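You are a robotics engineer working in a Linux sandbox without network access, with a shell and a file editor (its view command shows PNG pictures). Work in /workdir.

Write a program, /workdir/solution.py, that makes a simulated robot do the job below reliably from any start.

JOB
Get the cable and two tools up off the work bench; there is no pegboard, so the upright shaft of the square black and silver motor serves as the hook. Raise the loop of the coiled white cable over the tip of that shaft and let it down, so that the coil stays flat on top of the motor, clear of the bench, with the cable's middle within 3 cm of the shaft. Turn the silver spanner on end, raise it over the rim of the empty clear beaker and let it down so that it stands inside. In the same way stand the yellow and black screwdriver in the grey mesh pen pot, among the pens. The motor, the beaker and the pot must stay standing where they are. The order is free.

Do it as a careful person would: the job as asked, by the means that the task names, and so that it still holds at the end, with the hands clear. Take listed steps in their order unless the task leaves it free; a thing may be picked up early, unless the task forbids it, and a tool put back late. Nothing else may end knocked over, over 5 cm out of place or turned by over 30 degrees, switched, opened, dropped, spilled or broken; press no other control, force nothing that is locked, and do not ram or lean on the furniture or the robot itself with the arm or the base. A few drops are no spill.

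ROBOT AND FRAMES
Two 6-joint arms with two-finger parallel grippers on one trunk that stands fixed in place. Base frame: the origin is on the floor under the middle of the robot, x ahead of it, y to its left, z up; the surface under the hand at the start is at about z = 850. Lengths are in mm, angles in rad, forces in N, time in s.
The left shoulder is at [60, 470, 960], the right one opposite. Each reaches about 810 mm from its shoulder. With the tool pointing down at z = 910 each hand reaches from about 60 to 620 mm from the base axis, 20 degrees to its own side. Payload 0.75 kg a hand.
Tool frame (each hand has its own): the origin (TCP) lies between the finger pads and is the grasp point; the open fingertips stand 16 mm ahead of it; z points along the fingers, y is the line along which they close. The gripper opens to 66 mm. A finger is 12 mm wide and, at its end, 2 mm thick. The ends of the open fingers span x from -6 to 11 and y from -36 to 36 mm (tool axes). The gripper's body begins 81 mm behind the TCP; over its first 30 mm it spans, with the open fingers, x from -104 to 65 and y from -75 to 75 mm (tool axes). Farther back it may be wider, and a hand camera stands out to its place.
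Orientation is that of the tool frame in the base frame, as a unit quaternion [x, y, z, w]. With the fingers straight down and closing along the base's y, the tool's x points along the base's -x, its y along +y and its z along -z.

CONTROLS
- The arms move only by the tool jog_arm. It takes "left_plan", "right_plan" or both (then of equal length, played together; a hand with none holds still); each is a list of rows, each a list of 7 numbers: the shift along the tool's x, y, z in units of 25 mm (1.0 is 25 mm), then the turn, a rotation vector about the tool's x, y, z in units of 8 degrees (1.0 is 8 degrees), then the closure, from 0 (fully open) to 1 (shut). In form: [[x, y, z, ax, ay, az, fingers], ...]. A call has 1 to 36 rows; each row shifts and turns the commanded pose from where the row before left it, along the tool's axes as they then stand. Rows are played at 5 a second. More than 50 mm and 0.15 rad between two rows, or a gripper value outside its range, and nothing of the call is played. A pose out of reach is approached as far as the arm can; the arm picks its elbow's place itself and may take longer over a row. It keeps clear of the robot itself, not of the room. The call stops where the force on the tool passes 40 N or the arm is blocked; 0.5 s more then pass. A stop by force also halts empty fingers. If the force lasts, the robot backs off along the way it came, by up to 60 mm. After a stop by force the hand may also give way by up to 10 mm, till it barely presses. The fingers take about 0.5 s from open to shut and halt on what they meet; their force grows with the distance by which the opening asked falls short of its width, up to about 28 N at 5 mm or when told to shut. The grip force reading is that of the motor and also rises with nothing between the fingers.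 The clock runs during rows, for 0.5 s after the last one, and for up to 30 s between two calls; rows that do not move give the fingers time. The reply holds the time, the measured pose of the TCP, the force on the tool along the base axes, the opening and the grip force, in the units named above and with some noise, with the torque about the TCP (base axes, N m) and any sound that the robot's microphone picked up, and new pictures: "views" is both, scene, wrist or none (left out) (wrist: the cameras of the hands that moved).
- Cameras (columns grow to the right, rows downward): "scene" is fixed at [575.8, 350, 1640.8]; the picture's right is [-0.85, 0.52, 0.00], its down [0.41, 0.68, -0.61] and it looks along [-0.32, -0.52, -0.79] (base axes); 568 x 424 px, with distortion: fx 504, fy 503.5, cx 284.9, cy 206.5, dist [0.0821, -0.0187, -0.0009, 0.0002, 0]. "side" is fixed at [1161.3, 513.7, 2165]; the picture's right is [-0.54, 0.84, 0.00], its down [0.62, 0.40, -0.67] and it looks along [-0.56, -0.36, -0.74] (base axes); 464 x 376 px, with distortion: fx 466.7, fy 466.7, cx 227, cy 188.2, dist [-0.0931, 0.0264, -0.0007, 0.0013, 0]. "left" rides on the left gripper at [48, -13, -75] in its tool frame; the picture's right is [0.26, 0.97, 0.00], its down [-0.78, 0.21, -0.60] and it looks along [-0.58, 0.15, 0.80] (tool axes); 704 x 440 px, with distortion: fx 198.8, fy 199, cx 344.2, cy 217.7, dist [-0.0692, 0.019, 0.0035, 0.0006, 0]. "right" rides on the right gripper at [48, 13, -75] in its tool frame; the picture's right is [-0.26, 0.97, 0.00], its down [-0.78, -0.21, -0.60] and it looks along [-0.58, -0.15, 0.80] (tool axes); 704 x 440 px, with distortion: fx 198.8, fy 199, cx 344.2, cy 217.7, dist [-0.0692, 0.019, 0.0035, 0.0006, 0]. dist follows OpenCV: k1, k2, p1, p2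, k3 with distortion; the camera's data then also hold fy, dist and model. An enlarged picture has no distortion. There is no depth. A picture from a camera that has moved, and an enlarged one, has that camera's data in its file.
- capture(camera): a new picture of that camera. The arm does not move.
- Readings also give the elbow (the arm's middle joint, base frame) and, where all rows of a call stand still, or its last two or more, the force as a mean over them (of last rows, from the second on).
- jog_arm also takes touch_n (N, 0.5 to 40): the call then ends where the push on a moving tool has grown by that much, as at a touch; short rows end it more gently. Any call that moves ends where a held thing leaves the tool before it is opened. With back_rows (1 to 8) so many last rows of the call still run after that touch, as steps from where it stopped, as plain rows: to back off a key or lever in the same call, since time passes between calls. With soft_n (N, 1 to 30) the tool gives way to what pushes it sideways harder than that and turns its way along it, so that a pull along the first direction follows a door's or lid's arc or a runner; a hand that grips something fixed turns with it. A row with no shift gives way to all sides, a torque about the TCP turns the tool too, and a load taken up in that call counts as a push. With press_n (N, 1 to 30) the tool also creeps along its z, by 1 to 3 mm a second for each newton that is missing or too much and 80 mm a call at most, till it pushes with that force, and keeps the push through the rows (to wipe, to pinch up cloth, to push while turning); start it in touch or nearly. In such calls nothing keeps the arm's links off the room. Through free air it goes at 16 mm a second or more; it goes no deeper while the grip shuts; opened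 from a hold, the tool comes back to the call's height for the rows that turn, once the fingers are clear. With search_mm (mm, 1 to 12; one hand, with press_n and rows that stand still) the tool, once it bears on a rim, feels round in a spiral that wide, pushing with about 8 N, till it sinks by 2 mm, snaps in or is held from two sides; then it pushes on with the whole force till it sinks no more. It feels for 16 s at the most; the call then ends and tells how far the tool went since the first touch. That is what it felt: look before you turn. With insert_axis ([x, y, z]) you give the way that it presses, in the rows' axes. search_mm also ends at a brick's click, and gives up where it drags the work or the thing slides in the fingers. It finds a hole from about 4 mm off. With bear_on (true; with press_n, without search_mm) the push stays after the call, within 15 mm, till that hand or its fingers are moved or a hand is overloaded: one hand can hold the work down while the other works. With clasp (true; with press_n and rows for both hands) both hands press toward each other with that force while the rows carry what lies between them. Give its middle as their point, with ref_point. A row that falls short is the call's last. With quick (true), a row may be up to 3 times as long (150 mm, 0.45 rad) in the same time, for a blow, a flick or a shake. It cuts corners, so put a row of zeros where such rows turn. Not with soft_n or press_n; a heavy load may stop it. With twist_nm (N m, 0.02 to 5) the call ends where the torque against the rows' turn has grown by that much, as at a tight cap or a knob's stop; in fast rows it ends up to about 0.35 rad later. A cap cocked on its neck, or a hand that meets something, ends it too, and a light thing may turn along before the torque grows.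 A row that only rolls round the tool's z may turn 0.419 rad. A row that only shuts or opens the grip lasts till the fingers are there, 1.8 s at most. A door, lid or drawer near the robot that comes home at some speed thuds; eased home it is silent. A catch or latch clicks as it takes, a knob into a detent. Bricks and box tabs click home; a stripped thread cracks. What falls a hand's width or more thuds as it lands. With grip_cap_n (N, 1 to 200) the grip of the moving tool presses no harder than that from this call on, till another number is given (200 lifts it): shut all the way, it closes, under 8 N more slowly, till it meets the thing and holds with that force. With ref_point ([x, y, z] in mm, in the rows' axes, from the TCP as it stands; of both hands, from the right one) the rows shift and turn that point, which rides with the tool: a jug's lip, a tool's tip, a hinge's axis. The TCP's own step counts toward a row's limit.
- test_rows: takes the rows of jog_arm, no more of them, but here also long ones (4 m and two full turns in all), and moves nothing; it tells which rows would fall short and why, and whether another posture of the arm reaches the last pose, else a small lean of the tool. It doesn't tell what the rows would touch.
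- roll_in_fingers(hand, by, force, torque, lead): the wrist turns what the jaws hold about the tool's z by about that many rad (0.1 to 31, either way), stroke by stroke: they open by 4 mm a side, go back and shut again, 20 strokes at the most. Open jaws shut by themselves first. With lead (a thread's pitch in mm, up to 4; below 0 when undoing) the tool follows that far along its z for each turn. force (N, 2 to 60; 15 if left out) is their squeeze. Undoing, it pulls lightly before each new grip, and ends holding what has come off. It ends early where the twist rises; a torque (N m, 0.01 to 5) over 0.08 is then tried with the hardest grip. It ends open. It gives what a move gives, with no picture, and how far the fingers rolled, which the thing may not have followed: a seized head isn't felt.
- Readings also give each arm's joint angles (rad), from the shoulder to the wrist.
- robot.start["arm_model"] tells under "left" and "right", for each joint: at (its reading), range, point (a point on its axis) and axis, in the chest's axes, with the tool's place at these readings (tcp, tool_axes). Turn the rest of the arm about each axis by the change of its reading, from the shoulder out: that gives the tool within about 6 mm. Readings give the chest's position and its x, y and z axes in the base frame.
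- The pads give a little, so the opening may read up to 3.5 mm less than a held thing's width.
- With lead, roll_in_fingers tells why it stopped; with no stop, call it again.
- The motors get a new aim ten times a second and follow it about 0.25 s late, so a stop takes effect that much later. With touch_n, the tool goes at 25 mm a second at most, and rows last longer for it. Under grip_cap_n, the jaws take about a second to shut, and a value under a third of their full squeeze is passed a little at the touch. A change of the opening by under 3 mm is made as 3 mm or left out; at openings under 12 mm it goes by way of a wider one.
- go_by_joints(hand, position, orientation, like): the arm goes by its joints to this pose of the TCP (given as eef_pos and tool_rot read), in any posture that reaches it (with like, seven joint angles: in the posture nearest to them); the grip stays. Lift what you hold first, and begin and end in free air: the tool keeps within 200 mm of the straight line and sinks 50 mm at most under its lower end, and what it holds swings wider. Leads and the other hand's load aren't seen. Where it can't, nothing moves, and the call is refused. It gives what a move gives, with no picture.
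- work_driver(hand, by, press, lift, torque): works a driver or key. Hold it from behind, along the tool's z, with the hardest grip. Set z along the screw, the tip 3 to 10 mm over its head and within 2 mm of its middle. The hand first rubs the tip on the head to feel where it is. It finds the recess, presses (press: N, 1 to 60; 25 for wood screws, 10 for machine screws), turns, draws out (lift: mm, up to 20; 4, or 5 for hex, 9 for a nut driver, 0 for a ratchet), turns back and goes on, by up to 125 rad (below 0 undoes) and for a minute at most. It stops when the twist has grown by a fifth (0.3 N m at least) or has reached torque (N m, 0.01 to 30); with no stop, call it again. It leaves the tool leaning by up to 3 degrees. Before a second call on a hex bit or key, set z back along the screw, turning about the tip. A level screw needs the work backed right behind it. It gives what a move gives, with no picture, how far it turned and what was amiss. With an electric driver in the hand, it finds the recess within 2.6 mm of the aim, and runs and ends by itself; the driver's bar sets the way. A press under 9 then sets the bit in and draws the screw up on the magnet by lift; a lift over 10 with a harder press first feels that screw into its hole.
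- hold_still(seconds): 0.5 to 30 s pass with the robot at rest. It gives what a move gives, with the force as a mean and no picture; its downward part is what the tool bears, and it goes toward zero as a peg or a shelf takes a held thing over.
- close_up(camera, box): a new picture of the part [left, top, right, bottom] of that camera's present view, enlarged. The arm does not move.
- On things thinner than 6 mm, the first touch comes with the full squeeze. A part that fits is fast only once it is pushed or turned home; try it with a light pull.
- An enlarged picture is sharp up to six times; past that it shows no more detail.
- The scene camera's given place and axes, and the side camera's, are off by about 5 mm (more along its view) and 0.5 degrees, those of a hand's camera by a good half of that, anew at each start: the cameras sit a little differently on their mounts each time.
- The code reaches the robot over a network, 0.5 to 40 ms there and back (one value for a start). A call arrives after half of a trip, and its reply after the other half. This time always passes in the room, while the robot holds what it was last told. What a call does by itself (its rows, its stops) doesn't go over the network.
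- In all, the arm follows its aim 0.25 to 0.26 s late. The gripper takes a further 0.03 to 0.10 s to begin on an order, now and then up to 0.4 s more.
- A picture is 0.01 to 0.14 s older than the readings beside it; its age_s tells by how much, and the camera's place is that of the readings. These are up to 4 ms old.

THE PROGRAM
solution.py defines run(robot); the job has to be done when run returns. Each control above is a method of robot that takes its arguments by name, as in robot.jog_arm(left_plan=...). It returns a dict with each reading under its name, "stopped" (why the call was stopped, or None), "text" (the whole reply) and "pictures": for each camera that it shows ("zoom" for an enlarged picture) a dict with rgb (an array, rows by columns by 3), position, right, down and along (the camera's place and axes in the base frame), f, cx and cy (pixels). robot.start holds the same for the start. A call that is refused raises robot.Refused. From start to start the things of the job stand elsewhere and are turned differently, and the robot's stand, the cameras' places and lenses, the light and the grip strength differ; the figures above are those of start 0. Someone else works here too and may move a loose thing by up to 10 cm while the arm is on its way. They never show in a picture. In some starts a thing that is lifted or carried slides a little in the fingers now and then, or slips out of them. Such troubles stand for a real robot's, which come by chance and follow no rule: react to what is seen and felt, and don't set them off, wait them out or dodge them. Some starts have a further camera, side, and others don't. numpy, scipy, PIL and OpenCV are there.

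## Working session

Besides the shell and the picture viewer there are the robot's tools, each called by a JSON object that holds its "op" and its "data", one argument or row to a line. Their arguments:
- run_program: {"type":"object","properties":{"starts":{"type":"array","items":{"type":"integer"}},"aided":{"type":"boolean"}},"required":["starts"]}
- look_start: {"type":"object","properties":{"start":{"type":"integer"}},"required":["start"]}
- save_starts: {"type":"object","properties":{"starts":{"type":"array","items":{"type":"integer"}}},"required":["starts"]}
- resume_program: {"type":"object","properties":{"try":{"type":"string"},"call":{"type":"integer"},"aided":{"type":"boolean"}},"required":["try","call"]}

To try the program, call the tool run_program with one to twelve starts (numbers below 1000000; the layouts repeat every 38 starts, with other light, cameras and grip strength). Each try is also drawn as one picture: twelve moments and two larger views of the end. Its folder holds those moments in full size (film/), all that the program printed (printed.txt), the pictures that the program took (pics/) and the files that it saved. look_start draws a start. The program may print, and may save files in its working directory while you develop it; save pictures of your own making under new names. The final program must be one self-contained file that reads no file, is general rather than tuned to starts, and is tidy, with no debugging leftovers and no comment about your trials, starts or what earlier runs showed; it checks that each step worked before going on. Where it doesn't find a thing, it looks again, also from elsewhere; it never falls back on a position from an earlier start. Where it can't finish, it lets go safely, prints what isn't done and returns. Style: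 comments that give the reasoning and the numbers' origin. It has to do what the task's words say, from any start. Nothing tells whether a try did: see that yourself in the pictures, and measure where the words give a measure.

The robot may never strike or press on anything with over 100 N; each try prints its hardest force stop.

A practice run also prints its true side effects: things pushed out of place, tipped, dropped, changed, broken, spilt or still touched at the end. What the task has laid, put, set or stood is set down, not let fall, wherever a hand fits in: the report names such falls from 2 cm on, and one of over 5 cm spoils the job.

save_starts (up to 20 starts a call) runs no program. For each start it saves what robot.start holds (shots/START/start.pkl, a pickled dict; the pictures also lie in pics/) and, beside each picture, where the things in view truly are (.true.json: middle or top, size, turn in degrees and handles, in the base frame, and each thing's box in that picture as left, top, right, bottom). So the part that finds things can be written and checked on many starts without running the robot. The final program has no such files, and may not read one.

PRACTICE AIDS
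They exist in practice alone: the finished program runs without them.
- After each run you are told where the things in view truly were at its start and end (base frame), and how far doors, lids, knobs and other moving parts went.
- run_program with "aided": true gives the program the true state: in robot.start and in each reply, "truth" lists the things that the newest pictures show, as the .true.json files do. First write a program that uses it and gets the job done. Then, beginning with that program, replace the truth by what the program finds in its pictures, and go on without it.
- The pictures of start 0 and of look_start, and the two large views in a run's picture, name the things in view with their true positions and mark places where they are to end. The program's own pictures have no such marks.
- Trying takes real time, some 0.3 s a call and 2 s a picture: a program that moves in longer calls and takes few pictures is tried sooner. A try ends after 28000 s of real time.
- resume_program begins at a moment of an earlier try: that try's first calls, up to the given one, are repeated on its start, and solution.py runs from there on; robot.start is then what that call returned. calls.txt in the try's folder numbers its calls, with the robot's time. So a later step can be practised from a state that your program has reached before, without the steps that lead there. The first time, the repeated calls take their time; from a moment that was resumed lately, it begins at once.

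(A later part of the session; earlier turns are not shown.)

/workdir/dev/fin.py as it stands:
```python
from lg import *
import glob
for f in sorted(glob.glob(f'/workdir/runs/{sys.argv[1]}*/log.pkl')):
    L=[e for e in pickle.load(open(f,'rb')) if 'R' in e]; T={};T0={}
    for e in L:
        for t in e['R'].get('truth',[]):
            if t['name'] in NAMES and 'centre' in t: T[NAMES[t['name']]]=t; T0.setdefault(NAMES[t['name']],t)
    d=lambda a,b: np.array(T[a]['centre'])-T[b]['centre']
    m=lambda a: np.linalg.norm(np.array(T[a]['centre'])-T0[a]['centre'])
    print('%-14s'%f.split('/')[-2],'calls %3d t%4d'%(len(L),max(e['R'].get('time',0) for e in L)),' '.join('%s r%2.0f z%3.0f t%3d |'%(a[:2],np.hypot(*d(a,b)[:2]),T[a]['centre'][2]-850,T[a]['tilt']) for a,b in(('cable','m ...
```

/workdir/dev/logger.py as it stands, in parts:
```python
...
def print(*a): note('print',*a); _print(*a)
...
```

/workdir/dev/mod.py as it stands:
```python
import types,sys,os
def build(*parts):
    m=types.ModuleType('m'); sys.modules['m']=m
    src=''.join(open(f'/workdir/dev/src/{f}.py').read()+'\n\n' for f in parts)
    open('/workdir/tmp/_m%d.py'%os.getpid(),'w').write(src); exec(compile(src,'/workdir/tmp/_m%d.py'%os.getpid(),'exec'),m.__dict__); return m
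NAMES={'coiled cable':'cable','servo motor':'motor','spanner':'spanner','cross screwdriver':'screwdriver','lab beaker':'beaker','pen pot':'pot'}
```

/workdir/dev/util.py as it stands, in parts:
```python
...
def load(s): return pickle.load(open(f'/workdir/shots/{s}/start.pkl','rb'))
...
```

{"op": "run_program", "data": {
  "starts": [4,6,0,11,15,25,31,37,7,13],
  "aided": true
}}

```text
start 4: the program ran to its end; ended at 240 s after 143 calls; force stops 0; side effects: none; picture: runs/014_start4/film.png
truly, at the start (base frame, mm): coiled cable middle [321.0, -82.0, 857.0], turned -90.0 degrees; servo motor middle [416.0, -63.0, 897.0], turned -176.0 degrees; spanner middle [367.0, -288.0, 854.0], turned -128.0 degrees; beaker top [497.0, -345.0, 854.0], turned -72.0 degrees; cross screwdriver middle [420.0, 138.0, 865.0], turned -141.0 degrees; pen pot top [531.0, -54.0, 854.0], turned 98.0 degrees; ballpoint pen middle [505.0, -43.0, 924.0], turned 98.0 degrees; ballpoint pen middle [535.0, -82.0, 924.0], turned 98.0 degrees; ballpoint pen middle [553.0, -37.0, 924.0], turned 98.0 degrees; pen pot middle [531.0, -54.0, 899.0], turned 98.0 degrees; wooden ball middle [567.0, 49.0, 879.0], turned -90.0 degrees; blue ball middle [567.0, 125.0, 882.0], turned -90.0 degrees; lab beaker middle [496.0, -343.0, 897.0], turned -72.0 degrees; red ball middle [567.0, 201.0, 884.0], turned -90.0 degrees; ball tray middle [605.0, 125.0, 863.0], turned -90.0 degrees; turntable switch middle [572.0, -280.0, 905.0], turned to -25.0 degrees (shut -25.0, open 25.0)
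truly, at the end (base frame, mm): coiled cable middle [414.0, -71.0, 927.0], turned -101.0 degrees; servo motor middle [416.0, -66.0, 897.0], turned -174.0 degrees; spanner middle [504.0, -362.0, 929.0], turned 116.0 degrees; beaker top [497.0, -345.0, 854.0], turned -73.0 degrees; cross screwdriver middle [506.0, -23.0, 949.0], turned -67.0 degrees; pen pot top [530.0, -53.0, 854.0], turned 100.0 degrees; jar lid middle [340.0, 580.0, 949.0], turned -90.0 degrees; lab beaker middle [497.0, -343.0, 897.0], turned -73.0 degrees; bead jar middle [340.0, 580.0, 901.0], turned -90.0 degrees; hex key middle [375.0, -550.0, 853.0], turned -90.0 degrees; turntable switch middle [572.0, -280.0, 905.0], turned to -25.0 degrees (shut -25.0, open 25.0); chequered calibration board middle [470.0, 580.0, 913.0], turned -90.0 degrees; ballpoint pen middle [518.0, -66.0, 917.0], turned 124.0 degrees
truly, parts that move: turntable switch turns from -25 (shut) to 25 (open) degrees: -25 at the start, -25 to -25 on the way, -25 at the end; speed dial turns from -50 (shut) to 50 (open) degrees: -50 at the start, -50 to -50 on the way, -50 at the end; grey bench drawer slides from 0 (shut) to 330 (open) mm: 0 at the start, 0 to 0 on the way, 0 at the end; roll timer switch turns from -25 (shut) to 25 (open) degrees: -25 at the start, -25 to -25 on the way, -25 at the end; reset button slides from 0 (shut) to 4 (open) mm: -0 at the start, -0 to -0 on the way, -0 at the end; touch meter switch turns from -25 (shut) to 25 (open) degrees: 25 at the start, 25 to 25 on the way, 25 at the end; turntable platter turns from 0 (shut) to 360 (open) degrees: 0 at the start, 0 to 0 on the way, 0 at the end; bench scale tare button slides from 0 (shut) to 2 (open) mm: -0 at the start, -0 to -0 on the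 way, -0 at the end
The cable is in its place at the motor.
The spanner is in its place at the beaker.
The screwdriver is in its place at the pot.

start 6: the program ran to its end; ended at 295 s after 171 calls; force stops 0; side effects: none; picture: runs/014_start6/film.png
truly, at the start (base frame, mm): coiled cable middle [252.0, -47.0, 857.0], turned -90.0 degrees; servo motor middle [425.0, -121.0, 897.0], turned -48.0 degrees; spanner middle [276.0, -224.0, 854.0], turned 84.0 degrees; beaker top [402.0, -278.0, 854.0], turned -3.0 degrees; cross screwdriver middle [305.0, 217.0, 865.0], turned 110.0 degrees; pen pot top [346.0, 45.0, 854.0], turned 92.0 degrees; ballpoint pen middle [322.0, 59.0, 924.0], turned 91.0 degrees; ballpoint pen middle [347.0, 17.0, 924.0], turned 92.0 degrees; ballpoint pen middle [370.0, 60.0, 924.0], turned 92.0 degrees; pen pot middle [346.0, 45.0, 899.0], turned 92.0 degrees; lab beaker middle [400.0, -278.0, 897.0], turned -3.0 degrees; wooden ball middle [470.0, 99.0, 879.0], turned -90.0 degrees; blue ball middle [470.0, 175.0, 882.0], turned -90.0 degrees; turntable switch middle [522.0, -230.0, 905.0], turned to -25.0 degrees (shut -25.0, open 25.0); ball tray middle [508.0, 175.0, 863.0], turned -90.0 degrees; red ball middle [470.0, 251.0, 884.0], turned -90.0 degrees
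truly, at the end (base frame, mm): coiled cable middle [426.0, -130.0, 927.0], turned -93.0 degrees; servo motor middle [424.0, -121.0, 897.0], turned -48.0 degrees; spanner middle [420.0, -285.0, 930.0], turned -25.0 degrees; beaker top [402.0, -278.0, 854.0], turned -3.0 degrees; cross screwdriver middle [345.0, 79.0, 955.0], turned -106.0 degrees; pen pot top [346.0, 46.0, 854.0], turned 91.0 degrees; lab beaker middle [400.0, -278.0, 897.0], turned -3.0 degrees; ballpoint pen middle [321.0, 60.0, 924.0], turned 90.0 degrees; hex key middle [278.0, -500.0, 853.0], turned -90.0 degrees; ballpoint pen middle [370.0, 60.0, 924.0], turned 91.0 degrees; red ball middle [470.0, 251.0, 884.0], turned -90.0 degrees; ballpoint pen middle [346.0, 18.0, 924.0], turned 91.0 degrees; pen pot middle [346.0, 46.0, 899.0], turned 91.0 degrees; jar lid middle [290.0, 630.0, 949.0], turned -90.0 degrees; blue ball middle [470.0, 175.0, 882.0], turned -90.0 degrees; turntable switch middle [522.0, -230.0, 905.0], turned to -25.0 degrees (shut -25.0, open 25.0)
truly, parts that move: turntable switch turns from -25 (shut) to 25 (open) degrees: -25 at the start, -25 to -25 on the way, -25 at the end; speed dial turns from -50 (shut) to 50 (open) degrees: -50 at the start, -50 to -50 on the way, -50 at the end; roll timer switch turns from -25 (shut) to 25 (open) degrees: -25 at the start, -25 to -25 on the way, -25 at the end; reset button slides from 0 (shut) to 4 (open) mm: -0 at the start, -0 to -0 on the way, -0 at the end; touch meter switch turns from -25 (shut) to 25 (open) degrees: 25 at the start, 25 to 25 on the way, 25 at the end; turntable platter turns from 0 (shut) to 360 (open) degrees: 0 at the start, 0 to 0 on the way, 0 at the end
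Setback: the spanner is no longer under the hand.
Setback: the right arm was stopped in row 9 (right hand): the held thing left the tool; the commanded pose is now the measured one.
The cable is in its place at the motor.
The spanner is in its place at the beaker.
The screwdriver is in its place at the pot.

start 0: the program ran to its end; ended at 263 s after 154 calls; force stops 0; side effects: none; picture: runs/014_start0/film.png
truly, at the start (base frame, mm): coiled cable middle [397.0, -96.0, 857.0], turned -90.0 degrees; servo motor middle [537.0, -62.0, 897.0], turned 23.0 degrees; spanner middle [282.0, -282.0, 854.0], turned -150.0 degrees; cross screwdriver middle [297.0, 136.0, 865.0], turned 136.0 degrees; pen pot top [440.0, 101.0, 854.0], turned -90.0 degrees; ballpoint pen middle [416.0, 87.0, 924.0], turned -90.0 degrees; ballpoint pen middle [440.0, 129.0, 924.0], turned -90.0 degrees; ballpoint pen middle [464.0, 87.0, 924.0], turned -90.0 degrees; pen pot middle [440.0, 101.0, 899.0], turned -90.0 degrees; turntable switch middle [522.0, -230.0, 905.0], turned to -25.0 degrees (shut -25.0, open 25.0); lab beaker middle [520.0, -164.0, 897.0], turned 48.0 degrees; wooden ball middle [552.0, 130.0, 879.0], turned -90.0 degrees; blue ball middle [552.0, 206.0, 882.0], turned -90.0 degrees; speed dial middle [528.0, -380.0, 910.0], turned to -50.0 degrees (shut -50.0, open 50.0); reset button middle [630.0, -115.0, 899.0], slid to -0.0 (shut 0.0, open 4.0); hex key middle [360.0, -469.0, 853.0], turned -90.0 degrees
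truly, at the end (base frame, mm): coiled cable middle [550.0, -60.0, 927.0], turned -7.0 degrees; servo motor middle [537.0, -62.0, 897.0], turned 23.0 degrees; spanner middle [539.0, -167.0, 929.0], turned 171.0 degrees; beaker top [521.0, -163.0, 854.0], turned 48.0 degrees; cross screwdriver middle [427.0, 68.0, 949.0], turned 10.0 degrees; pen pot top [442.0, 94.0, 854.0], turned -89.0 degrees; hex key middle [360.0, -469.0, 853.0], turned -90.0 degrees; ballpoint pen middle [447.0, 121.0, 924.0], turned -89.0 degrees; ballpoint pen middle [421.0, 88.0, 921.0], turned -81.0 degrees; jar lid middle [290.0, 630.0, 949.0], turned -90.0 degrees; pen pot middle [442.0, 94.0, 899.0], turned -89.0 degrees; turntable switch middle [522.0, -230.0, 905.0], turned to -25.0 degrees (shut -25.0, open 25.0); ballpoint pen middle [467.0, 81.0, 923.0], turned -99.0 degrees; speed dial middle [528.0, -380.0, 910.0], turned to -50.0 degrees (shut -50.0, open 50.0); bead jar middle [290.0, 630.0, 901.0], turned -90.0 degrees; lab beaker middle [519.0, -164.0, 897.0], turned 48.0 degrees
truly, parts that move: turntable switch turns from -25 (shut) to 25 (open) degrees: -25 at the start, -25 to -25 on the way, -25 at the end; speed dial turns from -50 (shut) to 50 (open) degrees: -50 at the start, -50 to -50 on the way, -50 at the end; reset button slides from 0 (shut) to 4 (open) mm: -0 at the start, -0 to -0 on the way, -0 at the end; roll timer switch turns from -25 (shut) to 25 (open) degrees: -25 at the start, -25 to -25 on the way, -25 at the end; bench scale tare button slides from 0 (shut) to 2 (open) mm: -0 at the start, -0 to -0 on the way, -0 at the end; touch meter switch turns from -25 (shut) to 25 (open) degrees: 25 at the start, 25 to 25 on the way, 25 at the end; turntable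 platter turns from 0 (shut) to 360 (open) degrees: 0 at the start, 0 to 0 on the way, 0 at the end; grey bench drawer slides from 0 (shut) to 330 (open) mm: 0 at the start, 0 to 0 on the way, 0 at the end
Setback: the left arm was stopped in row 10 (left hand): the held thing left the tool; the commanded pose is now the measured one.
The cable is in its place at the motor.
The spanner is in its place at the beaker.
The screwdriver is in its place at the pot.

start 11: the program ran to its end; ended at 251 s after 147 calls; force stops 0; side effects: none; picture: runs/014_start11/film.png
truly, at the start (base frame, mm): coiled cable middle [295.0, -26.0, 857.0], turned -90.0 degrees; servo motor middle [520.0, -77.0, 897.0], turned -57.0 degrees; spanner middle [347.0, -155.0, 854.0], turned 176.0 degrees; beaker top [484.0, -232.0, 854.0], turned 13.0 degrees; cross screwdriver middle [406.0, 318.0, 865.0], turned -126.0 degrees; pen pot top [483.0, 114.0, 854.0], turned -74.0 degrees; ballpoint pen middle [464.0, 94.0, 924.0], turned -74.0 degrees; ballpoint pen middle [475.0, 141.0, 924.0], turned -74.0 degrees; lab beaker middle [482.0, -232.0, 897.0], turned 13.0 degrees; pen pot middle [483.0, 114.0, 899.0], turned -74.0 degrees; ballpoint pen middle [510.0, 107.0, 924.0], turned -75.0 degrees; turntable switch middle [572.0, -180.0, 905.0], turned to -25.0 degrees (shut -25.0, open 25.0); speed dial middle [578.0, -330.0, 910.0], turned to -50.0 degrees (shut -50.0, open 50.0); hex key middle [410.0, -422.0, 853.0], turned -90.0 degrees; wooden ball middle [602.0, 177.0, 879.0], turned -90.0 degrees; reset button middle [680.0, -65.0, 899.0], slid to -0.0 (shut 0.0, open 4.0)
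truly, at the end (base frame, mm): coiled cable middle [517.0, -88.0, 927.0], turned -101.0 degrees; servo motor middle [523.0, -80.0, 897.0], turned -57.0 degrees; spanner middle [499.0, -243.0, 930.0], turned -36.0 degrees; beaker top [484.0, -232.0, 854.0], turned 13.0 degrees; cross screwdriver middle [491.0, 78.0, 956.0], turned 127.0 degrees; pen pot top [485.0, 110.0, 854.0], turned -74.0 degrees; hex key middle [410.0, -422.0, 853.0], turned -90.0 degrees; lab beaker middle [482.0, -232.0, 897.0], turned 13.0 degrees; ballpoint pen middle [477.0, 137.0, 924.0], turned -74.0 degrees; ballpoint pen middle [465.0, 90.0, 924.0], turned -73.0 degrees; pen pot middle [485.0, 110.0, 899.0], turned -74.0 degrees; ballpoint pen middle [512.0, 103.0, 924.0], turned -74.0 degrees; jar lid middle [340.0, 680.0, 949.0], turned -90.0 degrees
truly, parts that move: turntable switch turns from -25 (shut) to 25 (open) degrees: -25 at the start, -25 to -25 on the way, -25 at the end; speed dial turns from -50 (shut) to 50 (open) degrees: -50 at the start, -50 to -50 on the way, -50 at the end; reset button slides from 0 (shut) to 4 (open) mm: -0 at the start, -0 to -0 on the way, -0 at the end; roll timer switch turns from -25 (shut) to 25 (open) degrees: -25 at the start, -25 to -25 on the way, -25 at the end; grey bench drawer slides from 0 (shut) to 330 (open) mm: 0 at the start, 0 to 0 on the way, 0 at the end; turntable platter turns from 0 (shut) to 360 (open) degrees: 0 at the start, 0 to 0 on the way, 0 at the end; bench scale tare button slides from 0 (shut) to 2 (open) mm: -0 at the start, -0 to -0 on the way, -0 at the end
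Setback: the cable is not between the fingers.
The cable is in its place at the motor.
The spanner is in its place at the beaker.
The screwdriver is in its place at the pot.

start 15: the program ran to its end; ended at 230 s after 127 calls; force stops 0; side effects: none; picture: runs/014_start15/film.png
truly, at the start (base frame, mm): coiled cable middle [374.0, -152.0, 857.0], turned -90.0 degrees; servo motor middle [539.0, -179.0, 897.0], turned 19.0 degrees; spanner middle [296.0, -190.0, 854.0], turned 94.0 degrees; beaker top [397.0, -377.0, 854.0], turned 4.0 degrees; cross screwdriver middle [416.0, 258.0, 865.0], turned 168.0 degrees; ballpoint pen middle [480.0, -19.0, 924.0], turned -71.0 degrees; ballpoint pen middle [471.0, -67.0, 924.0], turned -70.0 degrees; lab beaker middle [395.0, -377.0, 897.0], turned 4.0 degrees; pen pot middle [489.0, -46.0, 899.0], turned -71.0 degrees; ballpoint pen middle [516.0, -52.0, 924.0], turned -71.0 degrees; speed dial middle [578.0, -380.0, 910.0], turned to -50.0 degrees (shut -50.0, open 50.0); turntable switch middle [572.0, -230.0, 905.0], turned to -25.0 degrees (shut -25.0, open 25.0); wooden ball middle [602.0, 64.0, 879.0], turned -90.0 degrees; hex key middle [410.0, -535.0, 853.0], turned -90.0 degrees; blue ball middle [602.0, 140.0, 882.0], turned -90.0 degrees; touch meter switch middle [583.0, -522.0, 910.0], turned to 25.0 degrees (shut -25.0, open 25.0)
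truly, at the end (base frame, mm): coiled cable middle [534.0, -189.0, 927.0], turned -120.0 degrees; servo motor middle [539.0, -179.0, 897.0], turned 19.0 degrees; spanner middle [400.0, -396.0, 929.0], turned 104.0 degrees; beaker top [397.0, -377.0, 854.0], turned 5.0 degrees; cross screwdriver middle [505.0, -13.0, 949.0], turned -79.0 degrees; pen pot top [495.0, -43.0, 854.0], turned -70.0 degrees; lab beaker middle [395.0, -378.0, 897.0], turned 5.0 degrees; jar lid middle [340.0, 630.0, 949.0], turned -90.0 degrees; ballpoint pen middle [477.0, -64.0, 924.0], turned -70.0 degrees; hex key middle [410.0, -535.0, 853.0], turned -90.0 degrees; bead jar middle [340.0, 630.0, 901.0], turned -90.0 degrees; turntable switch middle [572.0, -230.0, 905.0], turned to -25.0 degrees (shut -25.0, open 25.0)
truly, parts that move: speed dial turns from -50 (shut) to 50 (open) degrees: -50 at the start, -50 to -50 on the way, -50 at the end; turntable switch turns from -25 (shut) to 25 (open) degrees: -25 at the start, -25 to -25 on the way, -25 at the end; touch meter switch turns from -25 (shut) to 25 (open) degrees: 25 at the start, 25 to 25 on the way, 25 at the end; reset button slides from 0 (shut) to 4 (open) mm: -0 at the start, -0 to -0 on the way, -0 at the end; roll timer switch turns from -25 (shut) to 25 (open) degrees: -25 at the start, -25 to -25 on the way, -25 at the end; turntable platter turns from 0 (shut) to 360 (open) degrees: 0 at the start, 0 to 0 on the way, 0 at the end; bench scale tare button slides from 0 (shut) to 2 (open) mm: -0 at the start, -0 to -0 on the way, -0 at the end; grey bench drawer slides from 0 (shut) to 330 (open) mm: 0 at the start, 0 to 0 on the way, 0 at the end
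The cable is in its place at the motor.
The spanner is in its place at the beaker.
The screwdriver is in its place at the pot.

start 25: the program ran to its end; ended at 241 s after 137 calls; force stops 0; side effects: none; picture: runs/014_start25/film.png
truly, at the start (base frame, mm): coiled cable middle [266.0, -166.0, 857.0], turned -90.0 degrees; servo motor middle [367.0, -128.0, 897.0], turned 107.0 degrees; spanner middle [290.0, -353.0, 854.0], turned -152.0 degrees; beaker top [358.0, -223.0, 854.0], turned 102.0 degrees; cross screwdriver middle [345.0, 195.0, 865.0], turned -82.0 degrees; pen pot top [514.0, -52.0, 854.0], turned -92.0 degrees; lab beaker middle [358.0, -225.0, 897.0], turned 102.0 degrees; speed dial middle [528.0, -330.0, 910.0], turned to -50.0 degrees (shut -50.0, open 50.0); turntable switch middle [522.0, -180.0, 905.0], turned to -25.0 degrees (shut -25.0, open 25.0); ballpoint pen middle [489.0, -65.0, 924.0], turned -91.0 degrees; ballpoint pen middle [515.0, -24.0, 924.0], turned -92.0 degrees; pen pot middle [514.0, -52.0, 899.0], turned -92.0 degrees; touch meter switch middle [533.0, -472.0, 910.0], turned to 25.0 degrees (shut -25.0, open 25.0); ballpoint pen middle [538.0, -67.0, 924.0], turned -92.0 degrees; wooden ball middle [552.0, 75.0, 879.0], turned -90.0 degrees; hex key middle [360.0, -524.0, 853.0], turned -90.0 degrees
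truly, at the end (base frame, mm): coiled cable middle [383.0, -130.0, 927.0], turned 3.0 degrees; servo motor middle [367.0, -128.0, 897.0], turned 107.0 degrees; spanner middle [370.0, -236.0, 929.0], turned 138.0 degrees; cross screwdriver middle [520.0, -18.0, 949.0], turned -80.0 degrees; lab beaker middle [358.0, -224.0, 897.0], turned 102.0 degrees; hex key middle [360.0, -524.0, 853.0], turned -90.0 degrees; speed dial middle [528.0, -330.0, 910.0], turned to -50.0 degrees (shut -50.0, open 50.0); turntable switch middle [522.0, -180.0, 905.0], turned to -25.0 degrees (shut -25.0, open 25.0); jar lid middle [290.0, 680.0, 949.0], turned -90.0 degrees; ballpoint pen middle [488.0, -58.0, 924.0], turned -91.0 degrees; bench scale tare button middle [514.0, 445.0, 869.0], slid to -0.0 (shut 0.0, open 2.0); touch meter switch middle [533.0, -472.0, 910.0], turned to 25.0 degrees (shut -25.0, open 25.0); red ball middle [552.0, 227.0, 884.0], turned -90.0 degrees
truly, parts that move: speed dial turns from -50 (shut) to 50 (open) degrees: -50 at the start, -50 to -50 on the way, -50 at the end; turntable switch turns from -25 (shut) to 25 (open) degrees: -25 at the start, -25 to -25 on the way, -25 at the end; touch meter switch turns from -25 (shut) to 25 (open) degrees: 25 at the start, 25 to 25 on the way, 25 at the end; turntable platter turns from 0 (shut) to 360 (open) degrees: 0 at the start, 0 to 0 on the way, 0 at the end; bench scale tare button slides from 0 (shut) to 2 (open) mm: -0 at the start, -0 to -0 on the way, -0 at the end; reset button slides from 0 (shut) to 4 (open) mm: -0 at the start, -0 to -0 on the way, -0 at the end; roll timer switch turns from -25 (shut) to 25 (open) degrees: -25 at the start, -25 to -25 on the way, -25 at the end; zero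 button slides from 0 (shut) to 4 (open) mm: -0 at the start, -0 to -0 on the way, -0 at the end
The cable is in its place at the motor.
The spanner is in its place at the beaker.
The screwdriver is in its place at the pot.

start 31: the program ran to its end; ended at 242 s after 146 calls; force stops 0; side effects: none; picture: runs/014_start31/film.png
truly, at the start (base frame, mm): coiled cable middle [468.0, -77.0, 857.0], turned -90.0 degrees; servo motor middle [571.0, -23.0, 897.0], turned 131.0 degrees; spanner middle [376.0, -242.0, 854.0], turned 69.0 degrees; beaker top [504.0, -290.0, 854.0], turned 34.0 degrees; cross screwdriver middle [364.0, 247.0, 865.0], turned 136.0 degrees; pen pot top [370.0, 99.0, 854.0], turned 70.0 degrees; ballpoint pen middle [360.0, 73.0, 924.0], turned 70.0 degrees; ballpoint pen middle [352.0, 121.0, 924.0], turned 69.0 degrees; ballpoint pen middle [398.0, 104.0, 924.0], turned 70.0 degrees; pen pot middle [370.0, 99.0, 899.0], turned 70.0 degrees; lab beaker middle [503.0, -291.0, 897.0], turned 34.0 degrees; wooden ball middle [565.0, 99.0, 879.0], turned -90.0 degrees; turntable switch middle [572.0, -230.0, 905.0], turned to -25.0 degrees (shut -25.0, open 25.0); blue ball middle [565.0, 175.0, 882.0], turned -90.0 degrees; red ball middle [565.0, 251.0, 884.0], turned -90.0 degrees; speed dial middle [578.0, -380.0, 910.0], turned to -50.0 degrees (shut -50.0, open 50.0)
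truly, at the end (base frame, mm): coiled cable middle [569.0, -30.0, 927.0], turned -105.0 degrees; servo motor middle [571.0, -23.0, 897.0], turned 131.0 degrees; spanner middle [521.0, -297.0, 930.0], turned -24.0 degrees; beaker top [504.0, -290.0, 854.0], turned 34.0 degrees; cross screwdriver middle [377.0, 132.0, 956.0], turned -105.0 degrees; pen pot top [371.0, 100.0, 854.0], turned 71.0 degrees; ballpoint pen middle [353.0, 121.0, 924.0], turned 70.0 degrees; ballpoint pen middle [362.0, 74.0, 924.0], turned 71.0 degrees; ballpoint pen middle [398.0, 105.0, 924.0], turned 71.0 degrees; pen pot middle [371.0, 100.0, 899.0], turned 71.0 degrees; hex key middle [373.0, -500.0, 853.0], turned -90.0 degrees; lab beaker middle [502.0, -291.0, 897.0], turned 34.0 degrees; turntable switch middle [572.0, -230.0, 905.0], turned to -25.0 degrees (shut -25.0, open 25.0)
truly, parts that move: turntable switch turns from -25 (shut) to 25 (open) degrees: -25 at the start, -25 to -25 on the way, -25 at the end; speed dial turns from -50 (shut) to 50 (open) degrees: -50 at the start, -50 to -50 on the way, -50 at the end; reset button slides from 0 (shut) to 4 (open) mm: -0 at the start, -0 to -0 on the way, -0 at the end; roll timer switch turns from -25 (shut) to 25 (open) degrees: -25 at the start, -25 to -25 on the way, -25 at the end; turntable platter turns from 0 (shut) to 360 (open) degrees: 0 at the start, 0 to 0 on the way, 0 at the end; grey bench drawer slides from 0 (shut) to 330 (open) mm: 0 at the start, 0 to 0 on the way, 0 at the end; touch meter switch turns from -25 (shut) to 25 (open) degrees: 25 at the start, 25 to 25 on the way, 25 at the end; zero button slides from 0 (shut) to 4 (open) mm: -0 at the start, -0 to -0 on the way, -0 at the end
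Setback: the cable is no longer under the hand.
The cable is in its place at the motor.
The spanner is in its place at the beaker.
The screwdriver is in its place at the pot.

start 37: the program ran to its end; ended at 256 s after 149 calls; force stops 0; side effects: none; picture: runs/014_start37/film.png
truly, at the start (base frame, mm): coiled cable middle [275.0, 3.0, 857.0], turned -90.0 degrees; servo motor middle [355.0, -61.0, 897.0], turned -9.0 degrees; spanner middle [311.0, -213.0, 854.0], turned 170.0 degrees; beaker top [417.0, -374.0, 854.0], turned 1.0 degrees; cross screwdriver middle [311.0, 209.0, 865.0], turned 159.0 degrees; pen pot top [452.0, 67.0, 854.0], turned 142.0 degrees; ballpoint pen middle [426.0, 57.0, 924.0], turned 141.0 degrees; ballpoint pen middle [456.0, 95.0, 924.0], turned 142.0 degrees; ballpoint pen middle [474.0, 49.0, 924.0], turned 142.0 degrees; pen pot middle [452.0, 67.0, 899.0], turned 142.0 degrees; turntable switch middle [522.0, -230.0, 905.0], turned to -25.0 degrees (shut -25.0, open 25.0); lab beaker middle [415.0, -374.0, 897.0], turned 1.0 degrees; speed dial middle [528.0, -380.0, 910.0], turned to -50.0 degrees (shut -50.0, open 50.0); wooden ball middle [586.0, 99.0, 879.0], turned -90.0 degrees; blue ball middle [586.0, 175.0, 882.0], turned -90.0 degrees; red ball middle [586.0, 251.0, 884.0], turned -90.0 degrees
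truly, at the end (base frame, mm): coiled cable middle [349.0, -70.0, 927.0], turned -107.0 degrees; servo motor middle [355.0, -61.0, 897.0], turned -9.0 degrees; spanner middle [428.0, -359.0, 930.0], turned 47.0 degrees; beaker top [416.0, -375.0, 854.0], turned 1.0 degrees; cross screwdriver middle [434.0, 47.0, 944.0], turned -15.0 degrees; pen pot top [455.0, 61.0, 854.0], turned 141.0 degrees; lab beaker middle [414.0, -375.0, 897.0], turned 1.0 degrees; jar lid middle [290.0, 630.0, 949.0], turned -90.0 degrees; ballpoint pen middle [435.0, 74.0, 921.0], turned 127.0 degrees; hex key middle [394.0, -500.0, 853.0], turned -90.0 degrees; ballpoint pen middle [459.0, 89.0, 924.0], turned 142.0 degrees; turntable switch middle [522.0, -230.0, 905.0], turned to -25.0 degrees (shut -25.0, open 25.0); speed dial middle [528.0, -380.0, 910.0], turned to -50.0 degrees (shut -50.0, open 50.0); bead jar middle [290.0, 630.0, 901.0], turned -90.0 degrees; bench scale tare button middle [514.0, 395.0, 869.0], slid to -0.0 (shut 0.0, open 2.0); pen pot middle [455.0, 61.0, 899.0], turned 141.0 degrees
truly, parts that move: turntable switch turns from -25 (shut) to 25 (open) degrees: -25 at the start, -25 to -25 on the way, -25 at the end; speed dial turns from -50 (shut) to 50 (open) degrees: -50 at the start, -50 to -50 on the way, -50 at the end; reset button slides from 0 (shut) to 4 (open) mm: -0 at the start, -0 to -0 on the way, -0 at the end; bench scale tare button slides from 0 (shut) to 2 (open) mm: -0 at the start, -0 to -0 on the way, -0 at the end; roll timer switch turns from -25 (shut) to 25 (open) degrees: -25 at the start, -25 to -25 on the way, -25 at the end; grey bench drawer slides from 0 (shut) to 330 (open) mm: 0 at the start, 0 to 0 on the way, 0 at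 the end; touch meter switch turns from -25 (shut) to 25 (open) degrees: 25 at the start, 25 to 25 on the way, 25 at the end; turntable platter turns from 0 (shut) to 360 (open) degrees: 0 at the start, 0 to 0 on the way, 0 at the end
Setback: the cable is not between the fingers.
The cable is in its place at the motor.
The spanner is in its place at the beaker.
The screwdriver is in its place at the pot.

start 7: the program ran to its end; ended at 255 s after 148 calls; force stops 1, the hardest at 40 N; side effects: none; picture: runs/014_start7/film.png
truly, at the start (base frame, mm): coiled cable middle [349.0, 42.0, 857.0], turned -90.0 degrees; servo motor middle [451.0, -55.0, 897.0], turned 36.0 degrees; spanner middle [264.0, -344.0, 854.0], turned -93.0 degrees; beaker top [416.0, -235.0, 854.0], turned -24.0 degrees; cross screwdriver middle [266.0, 195.0, 865.0], turned -97.0 degrees; pen pot top [415.0, 174.0, 854.0], turned -144.0 degrees; ballpoint pen middle [418.0, 146.0, 924.0], turned -145.0 degrees; ballpoint pen middle [389.0, 185.0, 924.0], turned -144.0 degrees; ballpoint pen middle [438.0, 191.0, 924.0], turned -144.0 degrees; pen pot middle [415.0, 174.0, 899.0], turned -144.0 degrees; lab beaker middle [414.0, -234.0, 897.0], turned -24.0 degrees; turntable switch middle [522.0, -280.0, 905.0], turned to -25.0 degrees (shut -25.0, open 25.0); wooden ball middle [552.0, 80.0, 879.0], turned -90.0 degrees; blue ball middle [552.0, 156.0, 882.0], turned -90.0 degrees; red ball middle [552.0, 232.0, 884.0], turned -90.0 degrees; ball tray middle [590.0, 156.0, 863.0], turned -90.0 degrees
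truly, at the end (base frame, mm): coiled cable middle [443.0, -61.0, 927.0], turned -103.0 degrees; servo motor middle [451.0, -55.0, 897.0], turned 36.0 degrees; spanner middle [432.0, -246.0, 930.0], turned -40.0 degrees; cross screwdriver middle [396.0, 188.0, 944.0], turned 18.0 degrees; pen pot top [415.0, 174.0, 854.0], turned -144.0 degrees; ballpoint pen middle [395.0, 160.0, 922.0], turned -144.0 degrees; lab beaker middle [414.0, -234.0, 897.0], turned -24.0 degrees; jar lid middle [290.0, 580.0, 949.0], turned -90.0 degrees; ballpoint pen middle [439.0, 189.0, 923.0], turned -141.0 degrees; ballpoint pen middle [418.0, 146.0, 924.0], turned -145.0 degrees; pen pot middle [415.0, 174.0, 899.0], turned -144.0 degrees; bead jar middle [290.0, 580.0, 901.0], turned -90.0 degrees; hex key middle [360.0, -519.0, 853.0], turned -90.0 degrees; turntable switch middle [522.0, -280.0, 905.0], turned to -25.0 degrees (shut -25.0, open 25.0); chequered calibration board middle [420.0, 580.0, 913.0], turned -90.0 degrees; bench scale tare button middle [514.0, 345.0, 869.0], slid to -0.0 (shut 0.0, open 2.0)
truly, parts that move: turntable switch turns from -25 (shut) to 25 (open) degrees: -25 at the start, -25 to -25 on the way, -25 at the end; speed dial turns from -50 (shut) to 50 (open) degrees: -50 at the start, -50 to -50 on the way, -50 at the end; reset button slides from 0 (shut) to 4 (open) mm: -0 at the start, -0 to -0 on the way, -0 at the end; bench scale tare button slides from 0 (shut) to 2 (open) mm: -0 at the start, -0 to -0 on the way, -0 at the end; roll timer switch turns from -25 (shut) to 25 (open) degrees: -25 at the start, -25 to -25 on the way, -25 at the end; grey bench drawer slides from 0 (shut) to 330 (open) mm: 0 at the start, 0 to 0 on the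 way, 0 at the end; turntable platter turns from 0 (shut) to 360 (open) degrees: 0 at the start, 0 to 0 on the way, 0 at the end
Setback: the spanner is no longer under the hand.
The cable is in its place at the motor.
The spanner is in its place at the beaker.
The screwdriver is in its place at the pot.

start 13: the program ran to its end; ended at 236 s after 136 calls; force stops 0; side effects: none; picture: runs/014_start13/film.png
truly, at the start (base frame, mm): coiled cable middle [383.0, -86.0, 857.0], turned -90.0 degrees; servo motor middle [498.0, 6.0, 897.0], turned 51.0 degrees; spanner middle [263.0, -219.0, 854.0], turned 101.0 degrees; beaker top [455.0, -227.0, 854.0], turned -7.0 degrees; cross screwdriver middle [338.0, 313.0, 865.0], turned 7.0 degrees; pen pot top [414.0, 217.0, 854.0], turned 61.0 degrees; ballpoint pen middle [400.0, 192.0, 924.0], turned 61.0 degrees; ballpoint pen middle [400.0, 241.0, 924.0], turned 61.0 degrees; ballpoint pen middle [442.0, 218.0, 924.0], turned 62.0 degrees; lab beaker middle [453.0, -227.0, 897.0], turned -7.0 degrees; pen pot middle [414.0, 217.0, 899.0], turned 61.0 degrees; turntable switch middle [522.0, -230.0, 905.0], turned to -25.0 degrees (shut -25.0, open 25.0); blue ball middle [552.0, 207.0, 882.0], turned -90.0 degrees; wooden ball middle [552.0, 131.0, 879.0], turned -90.0 degrees; red ball middle [552.0, 283.0, 884.0], turned -90.0 degrees; speed dial middle [528.0, -380.0, 910.0], turned to -50.0 degrees (shut -50.0, open 50.0)
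truly, at the end (base frame, mm): coiled cable middle [462.0, 65.0, 927.0], turned -90.0 degrees; servo motor middle [459.0, 70.0, 897.0], turned 54.0 degrees; spanner middle [473.0, -232.0, 930.0], turned -16.0 degrees; cross screwdriver middle [408.0, 181.0, 949.0], turned 32.0 degrees; pen pot top [417.0, 213.0, 854.0], turned 64.0 degrees; ballpoint pen middle [401.0, 236.0, 924.0], turned 63.0 degrees; ballpoint pen middle [399.0, 202.0, 921.0], turned 78.0 degrees; ballpoint pen middle [445.0, 215.0, 924.0], turned 64.0 degrees; pen pot middle [417.0, 213.0, 899.0], turned 64.0 degrees; lab beaker middle [453.0, -227.0, 897.0], turned -7.0 degrees; hex key middle [360.0, -468.0, 853.0], turned -90.0 degrees; jar lid middle [290.0, 630.0, 949.0], turned -90.0 degrees; turntable switch middle [522.0, -230.0, 905.0], turned to -25.0 degrees (shut -25.0, open 25.0); speed dial middle [528.0, -380.0, 910.0], turned to -50.0 degrees (shut -50.0, open 50.0); bead jar middle [290.0, 630.0, 901.0], turned -90.0 degrees; bench scale tare button middle [514.0, 395.0, 869.0], slid to -0.0 (shut 0.0, open 2.0)
truly, parts that move: turntable switch turns from -25 (shut) to 25 (open) degrees: -25 at the start, -25 to -25 on the way, -25 at the end; speed dial turns from -50 (shut) to 50 (open) degrees: -50 at the start, -50 to -50 on the way, -50 at the end; reset button slides from 0 (shut) to 4 (open) mm: -0 at the start, -0 to -0 on the way, -0 at the end; roll timer switch turns from -25 (shut) to 25 (open) degrees: -25 at the start, -25 to -25 on the way, -25 at the end; turntable platter turns from 0 (shut) to 360 (open) degrees: 0 at the start, 0 to 0 on the way, 0 at the end; touch meter switch turns from -25 (shut) to 25 (open) degrees: 25 at the start, 25 to 25 on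 the way, 25 at the end; bench scale tare button slides from 0 (shut) to 2 (open) mm: -0 at the start, -0 to -0 on the way, -0 at the end
The cable is in its place at the motor.
The spanner is in its place at the beaker.
The screwdriver is in its place at the pot.
```

```bash
cd /workdir/dev; python fin.py 014; python rel2.py 014;  python rel3.py 014_start0,014_start15,014_start25,014_start37,014_start7,014_start13 2 | cut -c1-150
```

```text
014_start0     calls 155 t 262 ca r13 z 77 t  0 | sp r20 z 79 t 58 | sc r30 z 99 t104 | moved 0 1 7
014_start11    calls 148 t 250 ca r10 z 77 t  0 | sp r20 z 80 t 58 | sc r33 z106 t 83 | moved 4 0 4
014_start13    calls 137 t 235 ca r 6 z 77 t  0 | sp r21 z 80 t 60 | sc r33 z 99 t107 | moved 75 0 5
014_start15    calls 128 t 229 ca r11 z 77 t  0 | sp r19 z 79 t 57 | sc r32 z 99 t103 | moved 0 1 7
014_start25    calls 138 t 240 ca r16 z 77 t  0 | sp r17 z 79 t 57 | sc r34 z 99 t103 | moved 0 1 1
014_start31    calls 147 t 241 ca r 7 z 77 t  0 | sp r20 z 80 t 58 | sc r33 z106 t 83 | moved 0 1 1
014_start37    calls 150 t 255 ca r11 z 77 t  0 | sp r21 z 80 t 58 | sc r25 z 94 t104 | moved 0 1 7
014_start4     calls 144 t 239 ca r 5 z 77 t  0 | sp r20 z 79 t 57 | sc r38 z 99 t129 | moved 3 1 1
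014_start6     calls 172 t 294 ca r 9 z 77 t  0 | sp r21 z 80 t 58 | sc r33 z105 t 83 | moved 1 0 1
014_start7     calls 149 t 254 ca r10 z 77 t  0 | sp r22 z 80 t 58 | sc r24 z 94 t 93 | moved 0 0 0
014_start0   tip r31 z 4 rim r33 lean  8 dir  -67  ->  tip r38 z 5 rim r30 lean 22 dir  -67
014_start11  tip r26 z 4 rim r34 lean  5 dir   -1  ->  tip r23 z 4 rim r33 lean  6 dir   -6
014_start13  tip r33 z 4 rim r35 lean  3 dir  -58  ->  tip r36 z 7 rim r32 lean 24 dir  -60
014_start15  tip r23 z 4 rim r33 lean  9 dir   38  ->  tip r37 z 7 rim r32 lean 24 dir   60
014_start25  tip r22 z 5 rim r28 lean 14 dir   51  ->  tip r33 z 7 rim r33 lean 24 dir   52
014_start31  tip r17 z 4 rim r32 lean 10 dir   18  ->  tip r18 z 5 rim r33 lean  9 dir   16
014_start37  tip r30 z 4 rim r33 lean  7 dir  -63  ->  tip r28 z-1 rim r25 lean 20 dir  -52
014_start4   tip r12 z 5 rim r33 lean 15 dir  -17  ->  tip r38 z29 rim r32 lean 45 dir  -16
014_start6   tip r21 z 4 rim r34 lean  8 dir   13  ->  tip r21 z 4 rim r34 lean  9 dir   16
014_start7   tip r19 z 5 rim r31 lean  9 dir   27  ->  tip r13 z-6 rim r23 lean 10 dir   34
/workdir/runs/014_start0/log.pkl
   139 7 P cmd [0. 0. 0.] [ 417.7   62.1 1016. ] zel 5.5 F [0.2 0.  7.1] tip r19 z 4 rim r22 lean  7 dir  -62
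   142 3   cmd [ 0. -1. 35.] [ 417.5   63.6 1021.3] zel 2.6 F [ -0.8   2.2 -12.1] tip r12 z 9 rim r17 lean  8 dir  -43
   143 4   cmd [ -3. -16.   0.] [ 415.4   49.4 1039.7] zel 6.7 F [-6.1 12.9  3. ] tip r32 z28 rim r33 lean  7 dir  -77
   144 2   cmd [ -1.  -2. -18.] [ 414.9   46.1 1025.1] zel 6.0 F [-3.6  5.2  4.8] tip r30 z13 rim r33 lean  7 dir  -64
   145 10 P cmd [0. 0. 0.] [ 414.5   44.4 1015.7] zel 7.1 F [-3.9  5.5  9. ] tip r31 z 4 rim r33 lean  8 dir  -67
   146 6 P cmd [0. 0. 0.] [ 414.5   44.4 1015.7] zel 7.1 F [0.1 2.1 8.1] tip r31 z 4 rim r33 lean  8 dir  -67
   147 3   cmd [0. 0. 0.] [ 414.7   44.2 1009.4] zel 6.6 F [-0.9  0.8  3.2] tip r38 z 5 rim r31 lean 22 dir  -67
/workdir/runs/014_start13/log.pkl
   121 6 P cmd [0. 0. 0.] [ 431.9  188.4 1036.8] zel -8.1 F [ 2.1 -2.5  7.8] tip r17 z 4 rim r20 lean  4 dir  -47
   124 3   cmd [ 1. -1. 35.] [ 431.6  189.8 1046.9] zel -9.9 F [ -0.7   0.  -11.2] tip r10 z15 rim r15 lean  6 dir  -38
   125 3   cmd [  5. -14.   1.] [ 435.   179.1 1061.4] zel -7.7 F [-6.  12.7 -0.4] tip r29 z28 rim r32 lean  3 dir  -42
   126 2   cmd [  2.  -3. -15.] [ 437.2  176.  1048.9] zel -7.9 F [-4.6 11.   0.8] tip r32 z16 rim r35 lean  3 dir  -42
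   127 12 P cmd [0. 0. 0.] [ 438.3  171.8 1037.1] zel -6.6 F [ 2.3 -0.8  7.4] tip r33 z 4 rim r35 lean  3 dir  -58
   128 6 P cmd [0. 0. 0.] [ 438.2  171.9 1037.1] zel -6.6 F [-0.5  2.   8.1] tip r33 z 4 rim r35 lean  3 dir  -58
   129 3   cmd [0. 0. 0.] [ 438.2  172.1 1033.4] zel -7.2 F [ 0.3 -0.8  5.2] tip r32 z 7 rim r33 lean 24 dir  -51
/workdir/runs/014_start15/log.pkl
   111 6 P cmd [0. 0. 0.] [ 502.3  -31.1 1038.4] zel -4.0 F [0.2 1.  6.4] tip r12 z 5 rim r22 lean  8 dir   28
   114 3   cmd [ 1. -1. 35.] [ 503.3  -31.4 1038.8] zel -6.2 F [-1.4  0.7 -8.2] tip r14 z 4 rim r24 lean  6 dir   -3
   115 3   cmd [10. 12. -0.] [ 512.6  -23.4 1038.6] zel -4.0 F [ 11.5 -20.8  -3.9] tip r23 z 5 rim r33 lean  8 dir   31
   116 1   cmd [1. 4. 0.] [ 513.7  -21.  1039. ] zel -4.2 F [ 10.7 -19.8  -5.2] tip r24 z 4 rim r33 lean  7 dir   26
   117 6 P cmd [0. 0. 0.] [ 513.2  -18.6 1037.9] zel -3.1 F [  8.  -12.2   1.7] tip r23 z 5 rim r33 lean  7 dir   34
   118 6 P cmd [0. 0. 0.] [ 512.3  -16.9 1037.3] zel -1.9 F [ 2.5 -4.5  6.5] tip r23 z 4 rim r33 lean  9 dir   38
   119 3   cmd [0. 0. 0.] [ 512.9  -15.6 1033. ] zel -2.2 F [ 1.3 -4.2  4.6] tip r37 z 7 rim r32 lean 24 dir   60
/workdir/runs/014_start25/log.pkl
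   120 6 P cmd [0. 0. 0.] [ 518.5  -14.8 1019.4] zel -8.8 F [ 2.8 -1.6  7.9] tip r11 z 4 rim r13 lean 10 dir   45
   123 3   cmd [ 1. -0. 35.] [ 518.2  -14.4 1020.6] zel -10.9 F [-0.8 -0.2 -6.6] tip r 8 z 4 rim r15 lean  8 dir   33
   124 4   cmd [ 5. 17. -0.] [ 523.6   -1.9 1019.6] zel -9.1 F [ 11.7 -20.3  -4.4] tip r19 z 5 rim r26 lean 10 dir   47
   125 1   cmd [-0.  4.  1.] [ 522.9    1.6 1019.1] zel -8.8 F [ 13.9 -20.   -4.9] tip r22 z 5 rim r29 lean 11 dir   50
   126 6 P cmd [0. 0. 0.] [ 522.6    4.  1018.2] zel -7.7 F [  7.1 -10.5   0.6] tip r22 z 5 rim r29 lean 13 dir   49
   127 6 P cmd [0. 0. 0.] [ 521.8    5.  1016.9] zel -6.5 F [ 3.  -2.7  6.5] tip r22 z 5 rim r28 lean 14 dir   51
   128 6 P cmd [0. 0. 0.] [ 521.8    5.3 1016.6] zel -6.4 F [-0.1 -1.4  7.6] tip r22 z 5 rim r28 lean 14 dir   51
   129 3   cmd [0. 0. 0.] [ 522.2    6.  1012.1] zel -7.0 F [0.9 0.2 5.5] tip r33 z 7 rim r33 lean 24 dir   52
/workdir/runs/014_start37/log.pkl
   134 6 P cmd [0. 0. 0.] [ 440.2   28.3 1034.2] zel -4.3 F [ 1.  -0.8  7.9] tip r17 z 4 rim r21 lean  6 dir  -51
   137 3   cmd [ 1. -1. 35.] [ 440.4   29.3 1034.9] zel -7.6 F [ -1.9   0.  -10.6] tip r 5 z 5 rim r16 lean  8 dir  -16
   138 3   cmd [ -2. -15.   0.] [ 439.1   19.  1056.6] zel -2.9 F [-7.7 15.   1.5] tip r29 z25 rim r32 lean  6 dir  -61
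   139 2   cmd [ -1.  -4. -22.] [ 440.    13.9 1037.9] zel -3.9 F [-6.  11.7  1.2] tip r27 z 8 rim r33 lean  7 dir  -48
   140 6 P cmd [0. 0. 0.] [ 439.8   11.6 1034.4] zel -2.8 F [-0.3  1.9  8.8] tip r30 z 5 rim r33 lean  7 dir  -62
   141 6 P cmd [0. 0. 0.] [ 439.7   11.5 1034.3] zel -2.8 F [0.1 2.4 6.7] tip r30 z 4 rim r33 lean  7 dir  -63
   142 3   cmd [0. 0. 0.] [ 439.8   11.5 1034.6] zel -2.7 F [-1.9  2.1  0.8] tip r32 z 0 rim r24 lean 21 dir  -60
/workdir/runs/014_start7/log.pkl
   133 6 P cmd [0. 0. 0.] [ 406.3  184.7 1023. ] zel -5.0 F [-1.2  0.9  7.8] tip r 9 z 4 rim r15 lean  6 dir   31
   136 3   cmd [ 1. -1. 35.] [ 407.3  182.7 1034.5] zel -5.2 F [ 0.8  0.2 -9.4] tip r13 z14 rim r16 lean  2 dir   25
   137 4   cmd [-3. 20. -0.] [ 403.6  201.5 1038.9] zel -5.1 F [  5.8 -15.3  -5.9] tip r24 z19 rim r31 lean  5 dir   16
   138 14 P cmd [0. 0. 0.] [ 402.4  204.5 1023.8] zel -5.2 F [-0.1 -1.6  4.1] tip r19 z 7 rim r31 lean  9 dir   25
   139 6 P cmd [0. 0. 0.] [ 403.   204.2 1021.8] zel -4.8 F [-1.6  0.5  8.3] tip r21 z 5 rim r32 lean  8 dir   25
   140 6 P cmd [0. 0. 0.] [ 403.1  204.2 1021.8] zel -4.8 F [-2.   1.6  8.3] tip r19 z 5 rim r31 lean  9 dir   27
   141 3   cmd [0. 0. 0.] [ 403.1  204.  1019.5] zel -4.8 F [-1.1 -0.5  5.2] tip r15 z-5 rim r22 lean 10 dir   43
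```

```bash
cd /workdir/dev; cat > fin.py <<'E'
from lg import *
import glob
for f in sorted(glob.glob(f'/workdir/runs/{sys.argv[1]}*/log.pkl')):
    L=[e for e in pickle.load(open(f,'rb')) if 'R' in e]; T={};T0={}
    for e in L:
        for t in e['R'].get('truth',[]):
            if t['name'] in NAMES and 'centre' in t: T[NAMES[t['name']]]=t; T0.setdefault(NAMES[t['name']],t)
    d=lambda a,b: np.array(T[a]['centre'])-T[b]['centre']
    m=lambda a: np.linalg.norm(np.array(T[a]['centre'])-T0[a]['centre'])
    a=T['screwdriver']; x=np.array(a['handles'][0])-a['centre']
    print('%-14s'%f.split('/')[-2],'calls %3d t%4d'%(len(L),max(e['R'].get('time',0) for e in L)),' '.join('%s r%2.0f z%3.0f t%3d |'%(a[:2],np.hypot(*d(a,b)[:2]),T[a]['centre'][2]-850,T[a]['tilt']) for a,b in(('cable','motor'),('spanner','beaker'),('screwdriver','pot'))),'lean %2.0f'%np.degrees(np.arctan2(np.hypot(*x[:2]),x[2])),'foot',a['foot_top_z'][0]-850,'moved %.0f %.0f %.0f'%(m('motor'),m('beaker'),m('pot')))
E
python fin.py 014 | cut -c1-14,66-; python - <<'E'
import cv2,glob,numpy as np
ims=[]
for s in (7,37,13,4):
    f=sorted(glob.glob(f'/workdir/runs/014_start{s}/film/*'))
    ims.append(cv2.imread(f[-1]))
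    print(f[-1],ims[-1].shape)
cv2.imwrite('/workdir/tmp/a.png',np.vstack([np.hstack(ims[:2]),np.hstack(ims[2:])]))
E
```

```text
014_start0    8 | sc r30 z 99 t104 | lean 18 foot -5.0 moved 0 1 7
014_start11   8 | sc r33 z106 t 83 | lean  9 foot 2.0 moved 4 0 4
014_start13   0 | sc r33 z 99 t107 | lean 17 foot -4.0 moved 75 0 5
014_start15   7 | sc r32 z 99 t103 | lean 18 foot -5.0 moved 0 1 7
014_start25   7 | sc r34 z 99 t103 | lean 18 foot -5.0 moved 0 1 1
014_start31   8 | sc r33 z106 t 83 | lean 11 foot 1.0 moved 0 1 1
014_start37   8 | sc r25 z 94 t104 | lean 25 foot -8.0 moved 0 1 7
014_start4    7 | sc r38 z 99 t129 | lean 40 foot 9.0 moved 3 1 1
014_start6    8 | sc r33 z105 t 83 | lean 12 foot 1.0 moved 1 0 1
014_start7    8 | sc r24 z 94 t 93 | lean 26 foot -5.0 moved 0 0 0
/workdir/runs/014_start7/film/11_255s.png (400, 640, 3)
/workdir/runs/014_start37/film/11_256s.png (400, 640, 3)
/workdir/runs/014_start13/film/11_236s.png (400, 640, 3)
/workdir/runs/014_start4/film/11_240s.png (400, 640, 3)
```

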